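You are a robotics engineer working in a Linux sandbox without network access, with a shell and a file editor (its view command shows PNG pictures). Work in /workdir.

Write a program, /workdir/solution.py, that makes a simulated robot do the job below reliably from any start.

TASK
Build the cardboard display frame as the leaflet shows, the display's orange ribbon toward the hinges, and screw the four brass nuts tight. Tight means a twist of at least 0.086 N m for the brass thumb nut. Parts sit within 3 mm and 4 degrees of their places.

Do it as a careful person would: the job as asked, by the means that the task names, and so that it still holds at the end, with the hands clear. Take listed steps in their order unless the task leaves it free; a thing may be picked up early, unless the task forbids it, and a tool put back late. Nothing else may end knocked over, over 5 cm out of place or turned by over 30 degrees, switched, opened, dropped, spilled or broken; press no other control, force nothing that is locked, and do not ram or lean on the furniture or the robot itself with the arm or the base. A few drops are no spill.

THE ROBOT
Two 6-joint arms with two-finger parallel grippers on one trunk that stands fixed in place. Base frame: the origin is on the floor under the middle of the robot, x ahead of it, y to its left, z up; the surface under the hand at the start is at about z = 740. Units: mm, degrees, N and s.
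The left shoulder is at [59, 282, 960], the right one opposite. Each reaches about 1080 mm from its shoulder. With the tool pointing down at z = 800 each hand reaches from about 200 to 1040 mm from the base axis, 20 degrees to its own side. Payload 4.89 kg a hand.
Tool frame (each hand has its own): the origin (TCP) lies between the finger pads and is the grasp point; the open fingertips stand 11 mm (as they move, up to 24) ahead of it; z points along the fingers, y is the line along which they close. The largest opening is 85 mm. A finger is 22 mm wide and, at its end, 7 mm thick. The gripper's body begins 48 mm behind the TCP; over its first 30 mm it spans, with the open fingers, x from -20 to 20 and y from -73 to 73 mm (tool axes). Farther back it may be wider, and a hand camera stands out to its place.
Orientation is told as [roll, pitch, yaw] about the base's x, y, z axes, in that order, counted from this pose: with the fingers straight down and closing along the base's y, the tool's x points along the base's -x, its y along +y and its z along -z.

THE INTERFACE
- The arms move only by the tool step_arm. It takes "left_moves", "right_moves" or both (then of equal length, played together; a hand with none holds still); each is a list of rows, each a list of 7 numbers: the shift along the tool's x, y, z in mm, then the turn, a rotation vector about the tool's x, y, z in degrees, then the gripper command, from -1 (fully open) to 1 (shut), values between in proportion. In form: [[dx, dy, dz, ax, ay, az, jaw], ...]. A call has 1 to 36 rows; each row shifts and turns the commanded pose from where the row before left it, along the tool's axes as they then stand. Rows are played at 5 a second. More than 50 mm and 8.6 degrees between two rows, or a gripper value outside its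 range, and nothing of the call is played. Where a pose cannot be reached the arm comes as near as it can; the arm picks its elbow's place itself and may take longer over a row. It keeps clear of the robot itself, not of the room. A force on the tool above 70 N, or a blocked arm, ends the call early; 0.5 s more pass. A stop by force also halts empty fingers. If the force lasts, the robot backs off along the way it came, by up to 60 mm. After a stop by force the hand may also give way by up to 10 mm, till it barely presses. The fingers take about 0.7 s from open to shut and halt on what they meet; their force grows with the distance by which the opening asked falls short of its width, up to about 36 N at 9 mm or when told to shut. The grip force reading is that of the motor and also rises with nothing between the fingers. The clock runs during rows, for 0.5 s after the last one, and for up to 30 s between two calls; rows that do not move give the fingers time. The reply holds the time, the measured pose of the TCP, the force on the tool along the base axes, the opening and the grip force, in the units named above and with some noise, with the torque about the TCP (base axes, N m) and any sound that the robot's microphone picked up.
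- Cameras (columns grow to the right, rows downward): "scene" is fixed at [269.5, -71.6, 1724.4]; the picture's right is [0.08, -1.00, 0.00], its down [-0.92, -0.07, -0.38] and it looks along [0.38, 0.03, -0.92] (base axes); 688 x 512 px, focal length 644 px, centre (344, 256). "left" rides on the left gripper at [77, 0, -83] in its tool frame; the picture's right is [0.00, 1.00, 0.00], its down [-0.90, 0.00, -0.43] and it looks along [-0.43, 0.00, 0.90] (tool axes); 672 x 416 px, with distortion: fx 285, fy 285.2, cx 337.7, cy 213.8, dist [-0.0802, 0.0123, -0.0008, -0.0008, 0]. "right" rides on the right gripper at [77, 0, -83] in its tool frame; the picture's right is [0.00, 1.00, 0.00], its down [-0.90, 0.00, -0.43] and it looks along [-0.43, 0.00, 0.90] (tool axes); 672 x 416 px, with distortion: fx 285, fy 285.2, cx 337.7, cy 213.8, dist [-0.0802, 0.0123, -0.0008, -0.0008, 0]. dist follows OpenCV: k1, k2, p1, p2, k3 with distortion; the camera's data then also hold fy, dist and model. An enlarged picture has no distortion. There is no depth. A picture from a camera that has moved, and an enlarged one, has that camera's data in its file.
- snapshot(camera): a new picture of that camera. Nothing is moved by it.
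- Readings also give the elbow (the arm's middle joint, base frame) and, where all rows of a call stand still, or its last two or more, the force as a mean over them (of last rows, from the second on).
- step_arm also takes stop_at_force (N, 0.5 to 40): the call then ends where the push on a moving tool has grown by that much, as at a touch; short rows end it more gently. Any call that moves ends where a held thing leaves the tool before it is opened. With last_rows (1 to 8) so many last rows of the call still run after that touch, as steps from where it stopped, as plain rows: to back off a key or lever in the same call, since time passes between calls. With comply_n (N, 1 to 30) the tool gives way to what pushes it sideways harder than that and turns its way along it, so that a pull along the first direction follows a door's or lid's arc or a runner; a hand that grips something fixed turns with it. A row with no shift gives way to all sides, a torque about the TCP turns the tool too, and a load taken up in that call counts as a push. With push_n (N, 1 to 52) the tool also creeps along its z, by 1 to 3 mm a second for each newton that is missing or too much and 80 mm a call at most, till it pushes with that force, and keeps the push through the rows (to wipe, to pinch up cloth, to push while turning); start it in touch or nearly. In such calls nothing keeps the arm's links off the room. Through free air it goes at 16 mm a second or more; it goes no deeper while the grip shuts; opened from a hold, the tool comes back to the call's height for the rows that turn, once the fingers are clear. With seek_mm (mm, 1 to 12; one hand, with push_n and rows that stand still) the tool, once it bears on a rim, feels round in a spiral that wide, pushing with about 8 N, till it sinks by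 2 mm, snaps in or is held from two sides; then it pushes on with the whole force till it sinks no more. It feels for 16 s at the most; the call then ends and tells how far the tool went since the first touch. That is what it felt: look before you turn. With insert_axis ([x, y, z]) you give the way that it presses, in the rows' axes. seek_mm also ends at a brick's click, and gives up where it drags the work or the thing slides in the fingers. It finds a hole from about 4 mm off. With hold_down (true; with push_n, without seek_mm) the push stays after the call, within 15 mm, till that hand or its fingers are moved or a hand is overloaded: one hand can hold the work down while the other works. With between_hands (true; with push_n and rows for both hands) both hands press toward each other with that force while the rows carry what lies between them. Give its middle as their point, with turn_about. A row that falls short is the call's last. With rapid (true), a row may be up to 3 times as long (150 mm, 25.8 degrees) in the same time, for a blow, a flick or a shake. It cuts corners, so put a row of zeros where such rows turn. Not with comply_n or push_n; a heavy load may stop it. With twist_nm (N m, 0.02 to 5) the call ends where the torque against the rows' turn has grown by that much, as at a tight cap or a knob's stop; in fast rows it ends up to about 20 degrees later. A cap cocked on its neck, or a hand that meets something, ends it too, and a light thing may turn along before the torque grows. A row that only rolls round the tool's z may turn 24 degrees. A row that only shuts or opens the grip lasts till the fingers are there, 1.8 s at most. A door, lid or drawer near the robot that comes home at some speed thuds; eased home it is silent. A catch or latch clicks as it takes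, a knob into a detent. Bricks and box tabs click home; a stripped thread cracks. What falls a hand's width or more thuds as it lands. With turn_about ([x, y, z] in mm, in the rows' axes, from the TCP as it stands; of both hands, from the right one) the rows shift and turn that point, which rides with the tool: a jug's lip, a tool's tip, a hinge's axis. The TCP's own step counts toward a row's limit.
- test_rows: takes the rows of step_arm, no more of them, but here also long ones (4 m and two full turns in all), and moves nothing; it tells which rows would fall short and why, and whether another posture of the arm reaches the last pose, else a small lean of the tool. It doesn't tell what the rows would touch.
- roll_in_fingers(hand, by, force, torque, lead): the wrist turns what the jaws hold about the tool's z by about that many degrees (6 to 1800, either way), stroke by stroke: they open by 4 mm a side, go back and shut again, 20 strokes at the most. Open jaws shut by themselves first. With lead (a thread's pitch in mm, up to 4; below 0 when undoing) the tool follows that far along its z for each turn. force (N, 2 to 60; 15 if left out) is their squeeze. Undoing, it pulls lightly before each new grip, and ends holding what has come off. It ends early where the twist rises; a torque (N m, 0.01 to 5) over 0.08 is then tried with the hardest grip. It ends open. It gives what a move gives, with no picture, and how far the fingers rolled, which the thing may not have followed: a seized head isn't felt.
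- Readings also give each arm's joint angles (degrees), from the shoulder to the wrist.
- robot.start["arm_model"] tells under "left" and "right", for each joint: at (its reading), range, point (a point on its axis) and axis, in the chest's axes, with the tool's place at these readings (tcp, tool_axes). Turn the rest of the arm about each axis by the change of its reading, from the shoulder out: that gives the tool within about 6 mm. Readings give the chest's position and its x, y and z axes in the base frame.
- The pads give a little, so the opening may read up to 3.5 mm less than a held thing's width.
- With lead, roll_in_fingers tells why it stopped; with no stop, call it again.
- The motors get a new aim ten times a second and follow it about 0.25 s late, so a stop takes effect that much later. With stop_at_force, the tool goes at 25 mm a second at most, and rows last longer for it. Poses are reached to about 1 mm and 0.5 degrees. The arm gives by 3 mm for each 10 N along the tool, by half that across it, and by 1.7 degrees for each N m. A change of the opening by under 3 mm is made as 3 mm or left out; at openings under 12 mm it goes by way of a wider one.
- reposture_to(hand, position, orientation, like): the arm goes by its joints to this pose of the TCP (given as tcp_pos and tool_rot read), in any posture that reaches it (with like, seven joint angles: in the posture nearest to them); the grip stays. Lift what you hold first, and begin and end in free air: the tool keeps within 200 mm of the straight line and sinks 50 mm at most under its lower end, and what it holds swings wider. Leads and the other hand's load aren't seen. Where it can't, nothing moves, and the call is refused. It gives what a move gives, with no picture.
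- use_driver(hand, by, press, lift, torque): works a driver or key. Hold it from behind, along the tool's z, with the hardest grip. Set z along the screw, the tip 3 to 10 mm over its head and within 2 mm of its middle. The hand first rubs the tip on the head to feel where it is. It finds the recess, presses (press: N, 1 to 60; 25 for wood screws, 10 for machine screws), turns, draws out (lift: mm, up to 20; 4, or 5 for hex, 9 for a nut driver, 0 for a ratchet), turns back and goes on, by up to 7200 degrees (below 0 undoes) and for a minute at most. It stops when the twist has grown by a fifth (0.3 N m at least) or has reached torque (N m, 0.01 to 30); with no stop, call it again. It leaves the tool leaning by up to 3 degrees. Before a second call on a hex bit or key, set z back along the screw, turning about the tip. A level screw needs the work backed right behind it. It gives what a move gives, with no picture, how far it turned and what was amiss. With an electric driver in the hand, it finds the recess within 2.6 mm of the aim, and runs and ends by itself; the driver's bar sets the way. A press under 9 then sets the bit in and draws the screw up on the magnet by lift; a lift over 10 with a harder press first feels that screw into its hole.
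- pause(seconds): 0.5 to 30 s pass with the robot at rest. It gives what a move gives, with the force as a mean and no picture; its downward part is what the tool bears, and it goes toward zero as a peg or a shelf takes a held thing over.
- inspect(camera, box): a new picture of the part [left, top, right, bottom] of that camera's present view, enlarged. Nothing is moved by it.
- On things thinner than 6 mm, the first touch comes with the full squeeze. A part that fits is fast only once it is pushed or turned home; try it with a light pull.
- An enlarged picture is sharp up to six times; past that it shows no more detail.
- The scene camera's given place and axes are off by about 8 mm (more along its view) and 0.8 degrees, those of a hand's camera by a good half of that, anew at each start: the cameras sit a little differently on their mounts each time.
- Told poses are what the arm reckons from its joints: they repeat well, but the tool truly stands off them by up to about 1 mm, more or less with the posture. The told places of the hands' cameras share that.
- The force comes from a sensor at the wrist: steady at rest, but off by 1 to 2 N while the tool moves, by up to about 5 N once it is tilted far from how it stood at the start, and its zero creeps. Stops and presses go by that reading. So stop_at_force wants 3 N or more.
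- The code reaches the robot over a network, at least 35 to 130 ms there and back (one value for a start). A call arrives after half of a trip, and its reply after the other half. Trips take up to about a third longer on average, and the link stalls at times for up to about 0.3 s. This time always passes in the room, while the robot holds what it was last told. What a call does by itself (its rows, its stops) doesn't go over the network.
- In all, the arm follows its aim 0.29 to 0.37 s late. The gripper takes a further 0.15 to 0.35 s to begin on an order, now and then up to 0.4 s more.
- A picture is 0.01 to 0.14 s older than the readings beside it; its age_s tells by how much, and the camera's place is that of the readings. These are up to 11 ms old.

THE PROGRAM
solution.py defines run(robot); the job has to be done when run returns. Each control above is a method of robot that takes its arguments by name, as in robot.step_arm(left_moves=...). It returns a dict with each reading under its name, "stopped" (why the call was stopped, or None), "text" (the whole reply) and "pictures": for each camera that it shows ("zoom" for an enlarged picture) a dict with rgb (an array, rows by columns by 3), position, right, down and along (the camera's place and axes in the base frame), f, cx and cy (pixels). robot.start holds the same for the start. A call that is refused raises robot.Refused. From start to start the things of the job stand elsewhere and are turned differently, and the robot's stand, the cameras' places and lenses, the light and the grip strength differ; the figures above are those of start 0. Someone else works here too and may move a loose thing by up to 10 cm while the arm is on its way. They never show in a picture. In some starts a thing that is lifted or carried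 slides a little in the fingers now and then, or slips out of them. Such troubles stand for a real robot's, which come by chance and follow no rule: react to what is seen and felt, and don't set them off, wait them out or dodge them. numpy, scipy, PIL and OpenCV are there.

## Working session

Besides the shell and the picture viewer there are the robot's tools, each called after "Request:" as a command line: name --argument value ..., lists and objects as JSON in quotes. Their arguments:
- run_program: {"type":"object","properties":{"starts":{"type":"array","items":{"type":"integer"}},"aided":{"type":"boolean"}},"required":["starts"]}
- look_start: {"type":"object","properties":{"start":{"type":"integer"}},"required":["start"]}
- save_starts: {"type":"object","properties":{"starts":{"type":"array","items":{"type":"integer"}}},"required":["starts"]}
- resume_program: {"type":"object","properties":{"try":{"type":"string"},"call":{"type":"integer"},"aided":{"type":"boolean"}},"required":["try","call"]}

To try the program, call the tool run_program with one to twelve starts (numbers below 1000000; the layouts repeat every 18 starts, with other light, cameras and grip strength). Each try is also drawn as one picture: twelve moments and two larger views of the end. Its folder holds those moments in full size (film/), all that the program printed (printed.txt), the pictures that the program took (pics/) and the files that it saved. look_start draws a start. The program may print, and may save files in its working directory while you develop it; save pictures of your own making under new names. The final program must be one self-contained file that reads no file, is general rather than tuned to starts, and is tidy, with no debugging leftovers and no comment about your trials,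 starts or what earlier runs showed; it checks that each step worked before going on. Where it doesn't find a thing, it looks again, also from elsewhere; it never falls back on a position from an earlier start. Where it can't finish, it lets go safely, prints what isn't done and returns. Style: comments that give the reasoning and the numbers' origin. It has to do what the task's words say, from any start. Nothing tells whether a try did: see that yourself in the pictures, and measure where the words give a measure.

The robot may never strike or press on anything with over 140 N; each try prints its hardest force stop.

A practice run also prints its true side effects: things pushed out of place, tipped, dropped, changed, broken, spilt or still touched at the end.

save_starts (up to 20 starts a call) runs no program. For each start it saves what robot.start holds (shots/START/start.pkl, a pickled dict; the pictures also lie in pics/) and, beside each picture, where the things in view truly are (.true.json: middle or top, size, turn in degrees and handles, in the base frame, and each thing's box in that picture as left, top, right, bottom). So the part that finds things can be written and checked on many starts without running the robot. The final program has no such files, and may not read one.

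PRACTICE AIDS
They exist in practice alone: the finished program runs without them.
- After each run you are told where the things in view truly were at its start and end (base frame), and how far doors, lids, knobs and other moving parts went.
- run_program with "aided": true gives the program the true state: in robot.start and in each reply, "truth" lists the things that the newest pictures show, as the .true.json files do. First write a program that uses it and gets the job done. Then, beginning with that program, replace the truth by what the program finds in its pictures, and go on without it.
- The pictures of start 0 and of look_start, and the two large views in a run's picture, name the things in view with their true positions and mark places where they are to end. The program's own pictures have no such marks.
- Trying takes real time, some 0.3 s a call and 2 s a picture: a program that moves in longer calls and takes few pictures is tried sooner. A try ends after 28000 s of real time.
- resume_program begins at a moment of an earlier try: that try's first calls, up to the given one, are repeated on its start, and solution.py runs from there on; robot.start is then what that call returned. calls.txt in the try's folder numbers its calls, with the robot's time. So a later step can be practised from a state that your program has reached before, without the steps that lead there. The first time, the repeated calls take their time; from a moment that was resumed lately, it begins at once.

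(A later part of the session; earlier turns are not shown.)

View /workdir/view/a.png

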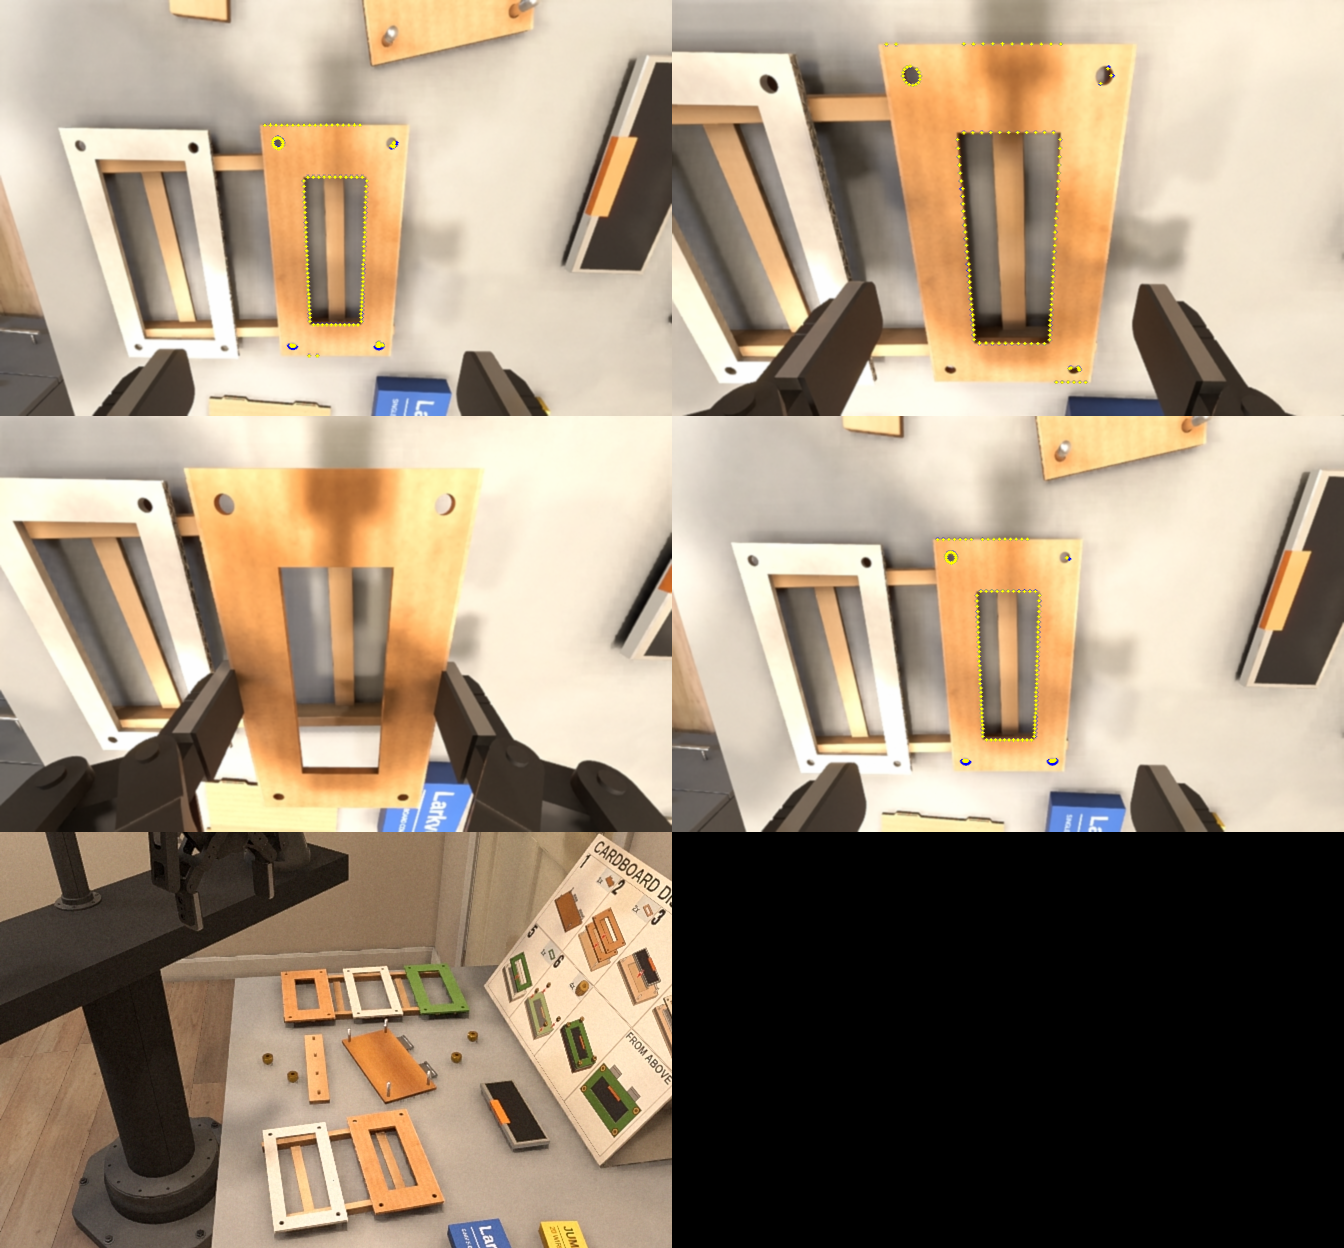

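```bash
cd /workdir; ls; ls src dev; wc -l src/*; cat src/a_head.py src/b_vision.py
```

```text
dev
log.txt
pics
runs
shots
solution.py
src
src_old
start0
view
dev:
ba1.py
build.py
common.py
corr.json
dbg.py
e1.py
e10.py
e2.py
e3.py
e4.py
e5.py
e6.py
e7.py
e8.py
e9.py
ed.py
exp.py
lay.py
lf.py
lib0.py
meas.py
mkres.py
mont.py
names.py
res.py
sum.sh
t1.py
t10.py
t2.py
t3.py
t4.py
t5.py
t6.py
t7.py
t8.py
t9.py
t_scene.py
x1.py

src:
a_head.py
b_vision.py
c_arm.py
d_bench.py
e_layers.py
f_nuts.py
  106 src/a_head.py
  487 src/b_vision.py
  281 src/c_arm.py
  220 src/d_bench.py
  240 src/e_layers.py
  391 src/f_nuts.py
 1725 total
"""Builds the cardboard display frame and screws its four thumb nuts tight.

The leaflet's order is kept: two brown spacers on the back plate's studs, the display with its
ribbon toward the hinges, two white frames, the green bezel, four nuts. The scene camera tells
roughly where things lie; all that is touched is first measured by the hand's own camera.
Lengths are in mm, angles in degrees. The parts' sizes are measured from enlarged pictures.
"""

import itertools
from collections import namedtuple
from contextlib import suppress
from functools import cached_property

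import cv2
import numpy as np
from scipy import fft, ndimage
from scipy.spatial.transform import Rotation

TABLE_Z = 740.0
UP = np.array([0.0, 0.0, 1.0])
TOOL_DOWN = np.diag([-1.0, 1.0, -1.0])
FULL_OPEN = 85.0


CLOCK, SHOT = [0.0], [0]  #D
LOG, say = [], print  #D
def log(*words): LOG or LOG.append(open("log.txt", "w")); say("%.0f/%d" % (CLOCK[0], SHOT[0]), *words, file=LOG[0], flush=True)  #D
def print(*words): log("PRINT", *words); "Noticed" in str(words) or say(*words)  #D
def fmt(T): return "%s yaw %.2f tilt %.2f" % (T[:3, 3].round(2), yaw_of(T), tilt_of(T))  #D
np.set_printoptions(suppress=True, linewidth=200)  #D
class Trouble(Exception):
    """A step did not work; the text says what was seen or felt."""


# ---------------------------------------------------------------- poses (4 x 4 matrices)

def unit(v):
    return v / np.linalg.norm(v, axis=-1, keepdims=True)


def wrap(angle, period=360.0):
    return (angle + period / 2) % period - period / 2


def heading(yaw):
    return np.stack([np.cos(np.radians(yaw)), np.sin(np.radians(yaw)), np.zeros_like(yaw, float)], -1)


def turn(rotvec):
    return cv2.Rodrigues(np.radians(np.asarray(rotvec, float)))[0]


def rotvec_of(rotation):
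    return Rotation.from_matrix(rotation).as_rotvec(degrees=True)


def pose(position=(0, 0, 0), rotation=None):
    result = np.eye(4)
    result[:3, 3] = position
    if rotation is not None:
        result[:3, :3] = rotation
    return result


def flat_pose(position, yaw):
    return pose(position, turn([0, 0, yaw]))


def nudge(six):
    """The pose of a shift (first three) and a rotation vector (last three)."""
    return pose(six[:3], turn(six[3:]))


def inverse(frame):
    return pose(-frame[:3, :3].T @ frame[:3, 3], frame[:3, :3].T)


def carry(frame, points):
    return np.asarray(points, float) @ frame[:3, :3].T + frame[:3, 3]


def raised(frame, height):
    return pose([0, 0, height]) @ frame


def yaw_of(frame):
    return np.degrees(np.arctan2(frame[1, 0], frame[0, 0]))


def tilt_of(frame):
    return np.degrees(np.arccos(np.clip(frame[2, 2], -1, 1)))


def gap(a, b):
    """Distance and angle between two poses."""
    return np.linalg.norm(a[:3, 3] - b[:3, 3]), np.linalg.norm(rotvec_of(a[:3, :3].T @ b[:3, :3]))


def level_gap(a, b):
    return np.linalg.norm(a[:2, 3] - b[:2, 3])


def tool_axes(yaw, lean=0.0, roll=0.0):
    """Fingers down; a positive lean, about the closing line, lifts the camera's side."""
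    return turn([0, 0, yaw]) @ TOOL_DOWN @ turn([0, lean, 0]) @ turn([roll, 0, 0])


# ---------------------------------------------------------------- pictures

def yellowness(rgb):
    """About 0.2 on the table, up to 0.9 on wood and card, from 1.2 on brass.

    Where brass mirrors the lamp it burns out to white; that counts as brass too.
    """
    r, g, b = np.moveaxis(np.maximum(rgb, 0.0) + 2.0, -1, 0)
    glare = np.clip((np.minimum(r, g) - 195.0) / 35.0, 0.0, 1.0)
    return np.minimum(0.5 * np.log(r * g / b ** 2) + 1.2 * glare, 1.4).astype(np.float32)


class View:
    """An enlarged picture: a plain pinhole view with its camera's pose."""

    def __init__(self, picture, correction=np.eye(4)):
        self.rgb = cv2.GaussianBlur(np.asarray(picture["rgb"], np.float32), (0, 0), 0.7)
        axes = np.array([picture["right"], picture["down"], picture["along"]], float).T
        self.told = pose(picture["position"], Rotation.from_matrix(axes).as_matrix())
        self.camera = self.told @ correction
        self.f = picture["f"]
        # The given centre counts from the pixels' corner, array indices from their middle.
        self.centre = np.array([picture["cx"], picture["cy"]]) - 0.5
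        # On a log scale an edge is as strong in shade as in light.
        self.log = np.log(self.rgb + 12.0)

    @property
    def eye(self):
        return self.camera[:3, 3]

    @cached_property
    def nut_cues(self):
        """Yellowness, which falls at a nut's contour, and brightness, which falls at its bore."""
        return cv2.GaussianBlur(np.dstack([yellowness(self.rgb), self.log[..., :2].mean(-1)]), (0, 0), 1.0)

    def project(self, points, camera=None):
        camera = self.camera if camera is None else camera
        q = (np.asarray(points, float) - camera[:3, 3]) @ camera[:3, :3]
        return self.centre + self.f * q[..., :2] / np.maximum(q[..., 2:], 1.0)

    def holds(self, pixels, margin=1.0):
        size = np.array(self.rgb.shape[1::-1])
        return np.all((pixels >= margin) & (pixels <= size - 1 - margin), axis=-1)

    def shows(self, points):
        return self.holds(self.project(points), 3.0)

    @staticmethod
    def sample(image, pixels):
        grid = np.asarray(pixels, np.float32).reshape(len(pixels), -1, 2)
        values = cv2.remap(image, grid[..., 0], grid[..., 1], cv2.INTER_LINEAR, borderMode=cv2.BORDER_REPLICATE)
        return values.reshape(np.shape(pixels)[:-1] + image.shape[2:])


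class Plan:
    """A level square around a point as the views show it from straight above, on a regular grid."""

    def __init__(self, views, middle, half, cell):
        self.cell = cell
        steps = np.arange(-half, half + cell / 2, cell)
        self.points = middle + np.stack(np.meshgrid(steps, steps, [0.0], indexing="ij"), -1)[:, :, 0]
        self.seen = np.zeros(self.points.shape[:2], bool)
        self.rgb = np.zeros(self.seen.shape + (3,), np.float32)
        self.slopes = np.zeros(self.seen.shape + (2, 3), np.float32)
        for view in views:
            pixels = view.project(self.points)
            fresh = view.holds(pixels, 3) & ~self.seen
            if not fresh.any():
                continue
            # Each view is smoothed to the grid and differenced alone, so seams make no edges.
            size = view.f * cell / np.linalg.norm(self.points[fresh].mean(0) - view.eye)
            rgb = view.sample(cv2.GaussianBlur(view.rgb, (0, 0), max(0.3, 0.4 * size)), pixels)
            self.slopes[fresh] = np.stack(np.gradient(np.log(rgb + 12.0), axis=(0, 1)), -2)[fresh]
            self.rgb[fresh] = rgb[fresh]
            self.seen |= fresh

    @cached_property
    def directions(self):
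        """Edge directions as complex numbers of twice the angle, of length 1 on any clear edge."""
        field = ((self.slopes[..., 0, :] + 1j * self.slopes[..., 1, :]) ** 2).mean(-1)
        return ndimage.gaussian_filter(field / (np.abs(field) + 0.035 ** 2), 0.7).astype(np.complex64)

    def ring(self, inner, outer):
        """Weights of a mean over a ring, and the offsets that they belong to as complex numbers."""
        count = int(outer / self.cell)
        x, y = self.cell * np.mgrid[-count:count + 1, -count:count + 1]
        weights = (np.hypot(x, y) >= inner) & (np.hypot(x, y) <= outer)
        return weights / weights.sum(), x + 1j * y

    def ring_mean(self, image, inner, outer):
        return cv2.filter2D(image, -1, self.ring(inner, outer)[0])

    def roundness(self, radius):
        """Near 1 at the middle of a circular edge of that radius."""
        weights, offsets = self.ring(radius - 0.9, radius + 0.9)
        stencil = weights * np.exp(2j * np.angle(offsets))
        return sum(cv2.filter2D(part(self.directions).copy(), -1, part(stencil).copy()) for part in (np.real, np.imag))

    def clutter(self):
        """Where the plan shows anything but the bare table, whose colour is the commonest one."""
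        log = np.log(self.rgb + 12.0)
        odd = log - np.median(log[self.seen], axis=0)
        shade = odd.mean(-1, keepdims=True)
        edges = np.sqrt((self.slopes ** 2).sum(-2).mean(-1)) / self.cell
        return ~self.seen | (np.abs(odd - shade).max(-1) > 0.11) | (np.abs(shade[..., 0]) > 0.7) | (edges > 0.07)

    def peaks(self, score, least):
        """Indices of the local best scores, 7 mm or more apart, best first."""
        tops = np.argwhere((score == ndimage.maximum_filter(score, int(14 / self.cell))) & (score > least))
        return sorted(map(tuple, tops), key=lambda index: -score[index])


# ---------------------------------------------------------------- fitting shapes to edges

# Found edges: their points in the shape's frame, their pixels, the picture's normals there in mm
# per pixel, and the number that could have been found.
Edges = namedtuple("Edges", "points pixels normals possible")


class Sections:
    """Short picture lines across a shape's edges. Each row of the shape holds an edge point,
    the direction from which the line comes, and the direction of the edge."""

    def __init__(self, view, rows, frame, reach):
        self.view, self.points = view, rows[:, 0]
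        self.at = view.project(carry(frame, self.points))
        self.along = view.project(carry(frame, self.points + 0.3 * rows[:, 2])) - self.at
        out = view.project(carry(frame, self.points - rows[:, 1])) - self.at
        normal = unit(self.along[:, ::-1] * [1, -1] + 1e-9)
        scale = (out * normal).sum(1)
        self.normal, self.scale = normal * np.sign(scale)[:, None], np.abs(scale) + 1e-6
        half = np.clip(reach * self.scale, 2.5, 60.0)
        self.steps = np.arange(-np.ceil(half.max()) - 2, np.ceil(half.max()) + 2.1, 0.5)
        self.lines = self.at[:, None] + self.steps[:, None] * self.normal[:, None]
        self.usable = (np.abs(self.steps) <= half[:, None]) & view.holds(self.lines, 3)

    def profiles(self, image):
        return sum(self.view.sample(image, self.lines + k * self.along[:, None]) for k in (-1, 0, 1)) / 3

    def edges(self, found, index, slope):
        """The edges at the crest of the slope next to each index, to a fraction of a pixel."""
        rows = np.flatnonzero(found)
        nearby = np.clip(index[rows, None] + np.arange(-2, 3), 1, len(self.steps) - 2)
        index = nearby[np.arange(len(rows)), slope[rows[:, None], nearby].argmax(1)]
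        left, middle, right = (slope[rows, index + k] for k in (-1, 0, 1))
        offset = self.steps[index] + np.clip(0.25 * (left - right) / np.minimum(left - 2 * middle + right, -1e-6), -0.3, 0.3)
        return Edges(self.points[rows], self.at[rows] + offset[:, None] * self.normal[rows],
                     self.normal[rows] / self.scale[rows, None], self.view.holds(self.at, 3).sum())


def has_colour(rgb, colour):
    """Loose tests on colour ratios, which hold under any of the room's lights."""
    r, g, b = np.moveaxis(np.maximum(rgb, 0.0) + 6.0, -1, 0)
    tests = {"brown": (r > 1.2 * g) & (g > 1.15 * b) & (r > 1.65 * b) & (r > 35),
             "orange": (r > 1.45 * g) & (r > 2.3 * b) & (r > 55),
             "green": (g > 1.05 * r) & (g > 1.3 * b),
             "white": (r < 1.65 * b) & (g < 1.1 * r) & (g > 0.95 * b) & (g > 60),
             "black": (r < 1.9 * b)}
    return np.select([np.asarray(colour) == name for name in tests], list(tests.values()), True)


def first_steps(sections, colour):
    """The first clear step that leaves the colour: a top face's own border, not its side wall's."""
    profile = sections.profiles(sections.view.rgb)
    slope = 2 * np.sqrt((np.gradient(np.log(profile + 12.0), axis=1) ** 2).mean(-1))
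    peak = (slope >= np.roll(slope, 1, 1)) & (slope > np.roll(slope, -1, 1)) & sections.usable
    peak &= has_colour(np.roll(profile, 4, axis=1), colour)
    peak &= (slope > 0.028) & (slope > 0.35 * (slope * peak).max(1, keepdims=True))
    # The log scale draws a blurred edge toward its dark side; plain brightness tells its place.
    return sections.edges(peak.any(1), peak.argmax(1), np.sqrt((np.gradient(profile, axis=1) ** 2).mean(-1)))


def edge_misfit(view, frame, edges, camera=None):
    return ((view.project(carry(frame, edges.points), camera) - edges.pixels) * edges.normals).sum(1)


def solve(misfit, softness, prior, rounds=4):
    """Gauss-Newton from zero. misfit gives measurements, of which stray ones count for little
    (Cauchy weights), and conditions that always count."""
    x = np.zeros(len(prior))
    for _ in range(rounds):
        measured, wanted = misfit(x)
        residual = np.concatenate([measured, wanted])
        weight = np.concatenate([1 / (1 + (measured / softness) ** 2), np.ones(len(wanted))])
        jacobian = np.stack([(np.concatenate(misfit(x + 0.01 * step)) - residual) / 0.01 for step in np.eye(len(x))], 1)
        normal = jacobian.T @ (jacobian * weight[:, None]) + np.diag(prior + 1e-4)
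        x = x - np.linalg.solve(normal, jacobian.T @ (weight * residual) + prior * x)
    return x


def lies_level(frame):
    return 8.0 * np.degrees(frame[:2, 2])


def keeps_plane(reference):
    def conditions(frame):
        return np.append(lies_level(frame), 10.0 * (frame[2, 3] - reference[2, 3]))
    return conditions


def fit(views, shape, frame, reaches=None, conditions=None):
    """Draws the shape's pose onto its edges, sought within ever shorter reaches (mm).
    Gives the pose and the share of the edges in view that agree with it."""
    for reach in reaches or shape.reaches:
        found = [shape.edges(view, frame, reach) for view in views]
        if sum(len(edges.points) for edges in found) < 15:
            return frame, 0.0

        def misfit(x, start=frame, found=found):
            moved = start @ nudge(x)
            measured = np.concatenate([edge_misfit(view, moved, edges) for view, edges in zip(views, found)])
            return measured, conditions(moved) if conditions else np.zeros(0)

        frame = frame @ nudge(solve(misfit, max(0.15 * reach, shape.roughness), reach * shape.caution))
    agreed = sum((np.abs(edge_misfit(view, frame, edges)) < shape.roughness + 0.1 + 0.4 * np.linalg.norm(edges.normals, axis=1)).sum()
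                 for view, edges in zip(views, found))
    return frame, agreed / max(sum(edges.possible for edges in found), shape.least_edges)


# ---------------------------------------------------------------- the flat parts

HOLES = np.array([[68.0, 31.0, 0.0], [68.0, -31.0, 0.0], [-68.0, -31.0, 0.0], [-68.0, 31.0, 0.0]])
STUD_TOP = 26.0


def rectangle_edges(half_x, half_y, face_inside, centre=(0.0, 0.0), spacing=3.0):
    rows = []
    for axis, sign in itertools.product((0, 1), (-1, 1)):
        half = (half_x, half_y)
        reach = half[1 - axis] - 2.5
        for along in np.linspace(-reach, reach, int(2 * reach / spacing) + 1):
            point, inward = np.array([*centre, 0.0]), np.zeros(3)
            point[axis] += sign * half[axis]
            point[1 - axis] += along
            inward[axis] = -sign if face_inside else sign
            rows.append([point, inward, np.cross(UP, inward)])
    return np.array(rows)


def circle_edges(centre, radius, count, face_inside):
    out = heading(np.arange(count) * 360.0 / count)
    return np.stack([centre + radius * out, -out if face_inside else out, np.cross(UP, out)], 1)


def grid_points(xs, ys):
    return np.array([[x, y, 0.0] for x in xs for y in ys])


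class Part:
    """A flat part. Its frame lies in the middle of its top face, x along its length.

    groups are edge rows with their face's colour and the range of reaches that they are good for;
    faces are points with the colour that they show.
    """

    reaches = (6.0, 4.0, 2.0, 1.2, 0.8)
    roughness = 0.12
    # Height and tilt are held back while the edges are still uncertain.
    caution = 0.02 * np.array([0, 0, 1, 1, 1, 0])

    def __init__(self, name, half, thickness, groups, faces, period=180.0, least_share=0.6):
        self.name, self.half, self.thickness, self.faces = name, np.array(half), thickness, faces
        self.period, self.least_share = period, least_share
        self.rows = np.concatenate([rows for rows, _, _ in groups])
        self.colour = np.concatenate([[colour] * len(rows) for rows, colour, _ in groups])
        self.ranges = np.concatenate([[span] * len(rows) for rows, _, span in groups])
        self.corners = grid_points((-half[0], half[0]), (-half[1], half[1]))
        self.least_edges = 0.6 * (self.ranges[:, 0] == 0).sum()

    def edges(self, view, frame, reach):
        good = (self.ranges[:, 0] <= reach) & (reach <= self.ranges[:, 1])
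        return first_steps(Sections(view, self.rows[good], frame, reach), self.colour[good, None])

    def shows_faces(self, views, frame):
        for points, colour in self.faces:
            pixels = [view.project(carry(frame, points)) for view in views]
            right = [view.holds(at) & has_colour(view.sample(view.rgb, at), colour) for view, at in zip(views, pixels)]
            if np.any(right, axis=0).mean() < 0.65:
                return False
        return True

    def matches(self, plan, count):
        """The poses at which the outline best meets the plan's edge directions."""
        size = plan.seen.shape[0]
        shape = [fft.next_fast_len(size + int(self.half[0] / plan.cell))] * 2
        field = fft.fft2(plan.directions, shape)
        points, normals = (self.rows[self.ranges[:, 1] > 3, k] @ [1, 1j, 0] for k in (0, 1))
        best, best_yaw = np.full((size, size), -1.0, np.float32), np.zeros((size, size))
        for yaw in np.arange(0.0, self.period, 3.0):
            spin = np.exp(1j * np.radians(yaw))
            cells = points * spin / plan.cell
            stencil = np.zeros(shape, np.complex64)
            np.add.at(stencil, (np.rint(cells.real).astype(int), np.rint(cells.imag).astype(int)), (normals * spin) ** 2)
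            score = fft.ifft2(field * np.conj(fft.fft2(stencil))).real[:size, :size] / len(points)
            best_yaw[score > best] = yaw
            best = np.maximum(best, score)
        return [flat_pose(plan.points[index], best_yaw[index]) for index in plan.peaks(best, 0.15)[:count]]

    def confirm(self, views, guess, reaches=None, conditions=None):
        """The part's pose near the guess and the share of its edges, which is 0 if it is not there."""
        views = [view for view in views if view.shows(carry(guess, self.rows[:, 0])).any()]
        frame, share = fit(views, self, guess, reaches, conditions)
        return frame, share * (share > self.least_share and self.shows_faces(views, frame))

    def search(self, views, plan, count=6):
        """All such parts in the plan, the clearest first."""
        found = []
        for frame, share in sorted((self.confirm(views, guess) for guess in self.matches(plan, count)), key=lambda result: -result[1]):
            if share and all(level_gap(frame, other) > 30.0 for other in found):
                found.append(frame)
        return found

    def sight(self, view, guess, radius):
        """Yields the parts of this kind that one view shows near the guess, level or aslant."""
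        for height in (0.0, 14.0, -12.0):
            plan = Plan([view], guess[:3, 3] + height * UP, radius + 85.0, 1.5)
            for match, slant in itertools.product(self.matches(plan, 3), ((0, 0), (0, 10), (0, -10), (16, 0), (-16, 0))):
                frame, share = self.confirm([view], match @ nudge([0, 0, 0, *slant, 0]), (8.0, 6.0) + self.reaches)
                if share and level_gap(frame, guess) < radius:
                    yield frame


def sheet(name, colour, window):
    """The long outer edges carry a 1 mm strip of flutes, so they serve the rough fit alone."""
    outline = rectangle_edges(77.0, 40.0, True)
    ends = outline[:, 1, 0] != 0
    holes = np.concatenate([circle_edges(hole, 2.75, 16, False) for hole in HOLES])
    bars = np.concatenate([grid_points(np.linspace(-55, 55, 8), (-32, 32)), grid_points((-69, 69), (-16, 0, 16))])
    return Part(name, (77.0, 39.0), 3.6,
                [(outline[ends], colour, (0, 9)), (outline[~ends], colour, (3, 9)),
                 (rectangle_edges(*window, False), colour, (0, 9)), (holes, colour, (0, 2))], [(bars, colour)])


def display_edges():
    screen = rectangle_edges(57.0, 20.0, True, centre=(0.0, -1.0), spacing=2.0)
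    screen = screen[(screen[:, 0, 1] < 0) | (np.abs(screen[:, 0, 0]) > 25.0)]
    ribbon = rectangle_edges(22.1, 5.2, True, centre=(0.0, 18.9), spacing=2.0)
    return [(screen, "black", (0, 9)), (ribbon, "orange", (0, 4))]


SPACER = sheet("brown spacer", "brown", (50.0, 18.0))
FRAME = sheet("white frame", "white", (61.2, 25.2))
BEZEL = sheet("green bezel", "green", (55.0, 19.5))
PLATE = Part("back plate", (77.0, 40.0), 6.0, [(rectangle_edges(77.0, 40.0, True, spacing=2.0), "brown", (0, 9))],
             [(grid_points(np.linspace(-42, 42, 6), np.linspace(-14, 14, 5)), "brown")])
STACK = Part("stack", (77.0, 39.5), None, [(rectangle_edges(77.0, 39.5, True, spacing=2.0), "any", (0, 9))], [], least_share=0.4)
DISPLAY = Part("display", (60.0, 24.0), 14.0, display_edges(),
               [(grid_points(np.linspace(-16, 16, 5), (17, 21)), "orange"),
                (grid_points(np.linspace(-48, 48, 7), (-14, -4, 6)), "black")], period=360.0, least_share=0.45)


class Studs:
    """The round tips of studs, 5 mm across, in the plate's frame."""

    reaches = (2.2, 1.5, 1.0, 0.6, 0.4)
    roughness = 0.08
    caution = Part.caution

    def __init__(self, places):
        self.tips = places + STUD_TOP * UP
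        self.least_edges = 20 * len(places)

    def edges(self, view, frame, reach):
        eye, rows = carry(inverse(frame), view.eye), []
        for centre in self.tips - 2.5 * UP:
            sight = unit(centre - eye)
            up = unit(UP - sight[2] * sight)
            side = np.cross(sight, up)
            for angle in np.radians(np.linspace(-90, 90, 19)):
                out = np.cos(angle) * up + np.sin(angle) * side
                rows.append([centre + 2.5 * out, out, np.cross(sight, out)])
            rows += [[centre - depth * UP + 2.5 * out, out, up] for depth in (0.8, 1.6, 2.4) for out in (-side, side)]
        return first_steps(Sections(view, np.array(rows), frame, reach), "any")


class Assembly:
    """Shapes, each with its height over the plate, that are fitted as one."""

    reaches = (2.2, 1.5, 1.0, 0.6)
    roughness, caution = Part.roughness, Part.caution
    least_edges = 120

    def __init__(self, members):
        self.members = members

    def edges(self, view, frame, reach):
        found = []
        for shape, height in self.members:
            edges = shape.edges(view, frame @ pose(height * UP), reach)
            found.append(edges._replace(points=edges.points + height * UP))
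        *arrays, possible = zip(*found)
        return Edges(*map(np.concatenate, arrays), sum(possible))


def hinge_contrast(views, plate):
    """How much more edge there is where the hinges belong (two 32 mm leaves on the +y side)
    than beside them, as a ratio."""
    def edge_strength(xs):
        points = carry(plate, grid_points(xs, np.arange(44.0, 56.0, 0.5)) - 3.0 * UP)
        view = max(views, key=lambda view: view.shows(points).sum())
        across = view.sample(view.log, view.project(points)).reshape(len(xs), -1, 3)
        return np.median(np.abs(np.diff(across, axis=1)).sum((1, 2)))

    leaves = min(edge_strength(sign * np.arange(23.0, 50.0, 2.0)) for sign in (-1, 1))
    return leaves / (edge_strength(np.arange(-14.0, 15.0, 2.0)) + 0.3)


# ---------------------------------------------------------------- the nuts

NUT_RADIUS = 8.0
NUT_PITCH = 0.8
NUT_TOP, NUT_BOTTOM = 4.5, -7.5


class Nut:
    """A knurl 16 mm across and 9 mm high on a collar 10.6 mm across and 3 mm high. Its frame lies
    in the knurl's middle, z away from the collar."""

    name = "nut"
    reaches = (2.5, 1.5, 1.0, 0.7)
    roughness = 0.25
    caution = np.array([0, 0, 0, 0.002, 0.002, 10.0])
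    least_edges = 50
    # Radius of the side, radius of the chamfered rims, lower and upper end.
    bodies = ((7.95, 7.6, -4.4, 4.4), (5.3, 5.2, NUT_BOTTOM, -4.5))

    @staticmethod
    def contour(eye, side, rim, low, high):
        """Of a cylinder: its rims where just one of face and side is in view, and two side lines."""
        rows = []
        for z, face_seen in ((low, eye[2] < low), (high, eye[2] > high)):
            circle = circle_edges(z * UP, rim, 48, True)
            rows += list(circle[(-circle[:, 1] @ eye > rim) != face_seen])
        distance = np.hypot(eye[0], eye[1])
        if distance > 2 * side:
            for out in heading(np.degrees(np.arctan2(eye[1], eye[0]) + np.array([-1, 1]) * np.arccos(side / distance))):
                rows += [[side * out + z * UP, -out, UP] for z in np.arange(low + 1.2, high - 1.0, 1.5)]
        return np.array(rows)

    def edges(self, view, frame, reach):
        eye = carry(inverse(frame), view.eye)
        contours = [self.contour(eye, *body) for body in self.bodies]
        pixels = [view.project(carry(frame, rows[:, 0])).astype(np.float32) for rows in contours]
        hulls = [cv2.convexHull(at) for at in pixels]
        rows = np.concatenate([rows[[cv2.pointPolygonTest(hull, point.tolist(), False) < 0 for point in at]]
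                               for rows, at, hull in zip(contours, pixels, hulls[::-1])])
        outer = len(rows)
        if abs(unit(eye)[2]) > 0.3:
            # On the collar's side the bore begins 0.7 mm down, under a countersink.
            bore = circle_edges(UP * (NUT_TOP if eye[2] > 0 else NUT_BOTTOM + 0.7), 2.85, 32, False)
            rows = np.concatenate([rows, bore])
        sections = Sections(view, rows, frame, reach)
        cues = sections.profiles(view.nut_cues)
        fall = -np.gradient(np.concatenate([cues[:outer, :, 0], cues[outer:, :, 1]]), axis=1) * sections.usable
        return sections.edges(fall.max(1) > 0.012, fall.argmax(1), fall)

    @staticmethod
    def spots(plan):
        """Places that may be nuts: brass patches of that size with no brass around them, and, as
        glare can bleach a nut's top, rings of that size around a darker bore."""
        brass = np.clip((yellowness(plan.rgb) - 0.8) / 0.4, 0.0, 1.0)
        patch = ndimage.gaussian_filter(plan.ring_mean(brass, 0.0, 7.5) - 2.0 * plan.ring_mean(brass, 13.0, 17.0), 2.0 / plan.cell)
        light = plan.rgb.mean(-1)
        ring = plan.roundness(7.7) * (plan.ring_mean(light, 0.0, 2.0) < 0.8 * plan.ring_mean(light, 4.0, 6.5))
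        return [plan.points[index] for index in plan.peaks(np.maximum(patch, ring), 0.55)]

    def find_pose(self, views, middle):
        """Tries each way a nut can lie: upright, upside down, on its side, on collar and knurl."""
        rests = [(0, 0), (180, 0)] + list(itertools.product((49, 90), range(0, 360, 45)))
        fits = []
        for tilt, azimuth in rests:
            fits.append(fit(views, self, pose(middle, turn(tilt * heading(azimuth))), (3.5,) + self.reaches))
            if len(fits) >= 2 and max(share for _, share in fits) > 0.85:
                break
        return max(fits, key=lambda result: result[1])


NUT = Nut()


def crossing(eyes, points):
    """The point nearest to the rays from the eyes through the points, and how far they miss it."""
    across = [np.eye(3) - np.outer(ray, ray) for ray in unit(np.array(points) - eyes)]
    point = np.linalg.solve(sum(across) + 1e-6 * np.eye(3), sum(a @ eye for a, eye in zip(across, eyes)) + 1e-6 * np.array(points[0]))
    return point, max(np.linalg.norm(a @ (point - eye)) for a, eye in zip(across, eyes))
```

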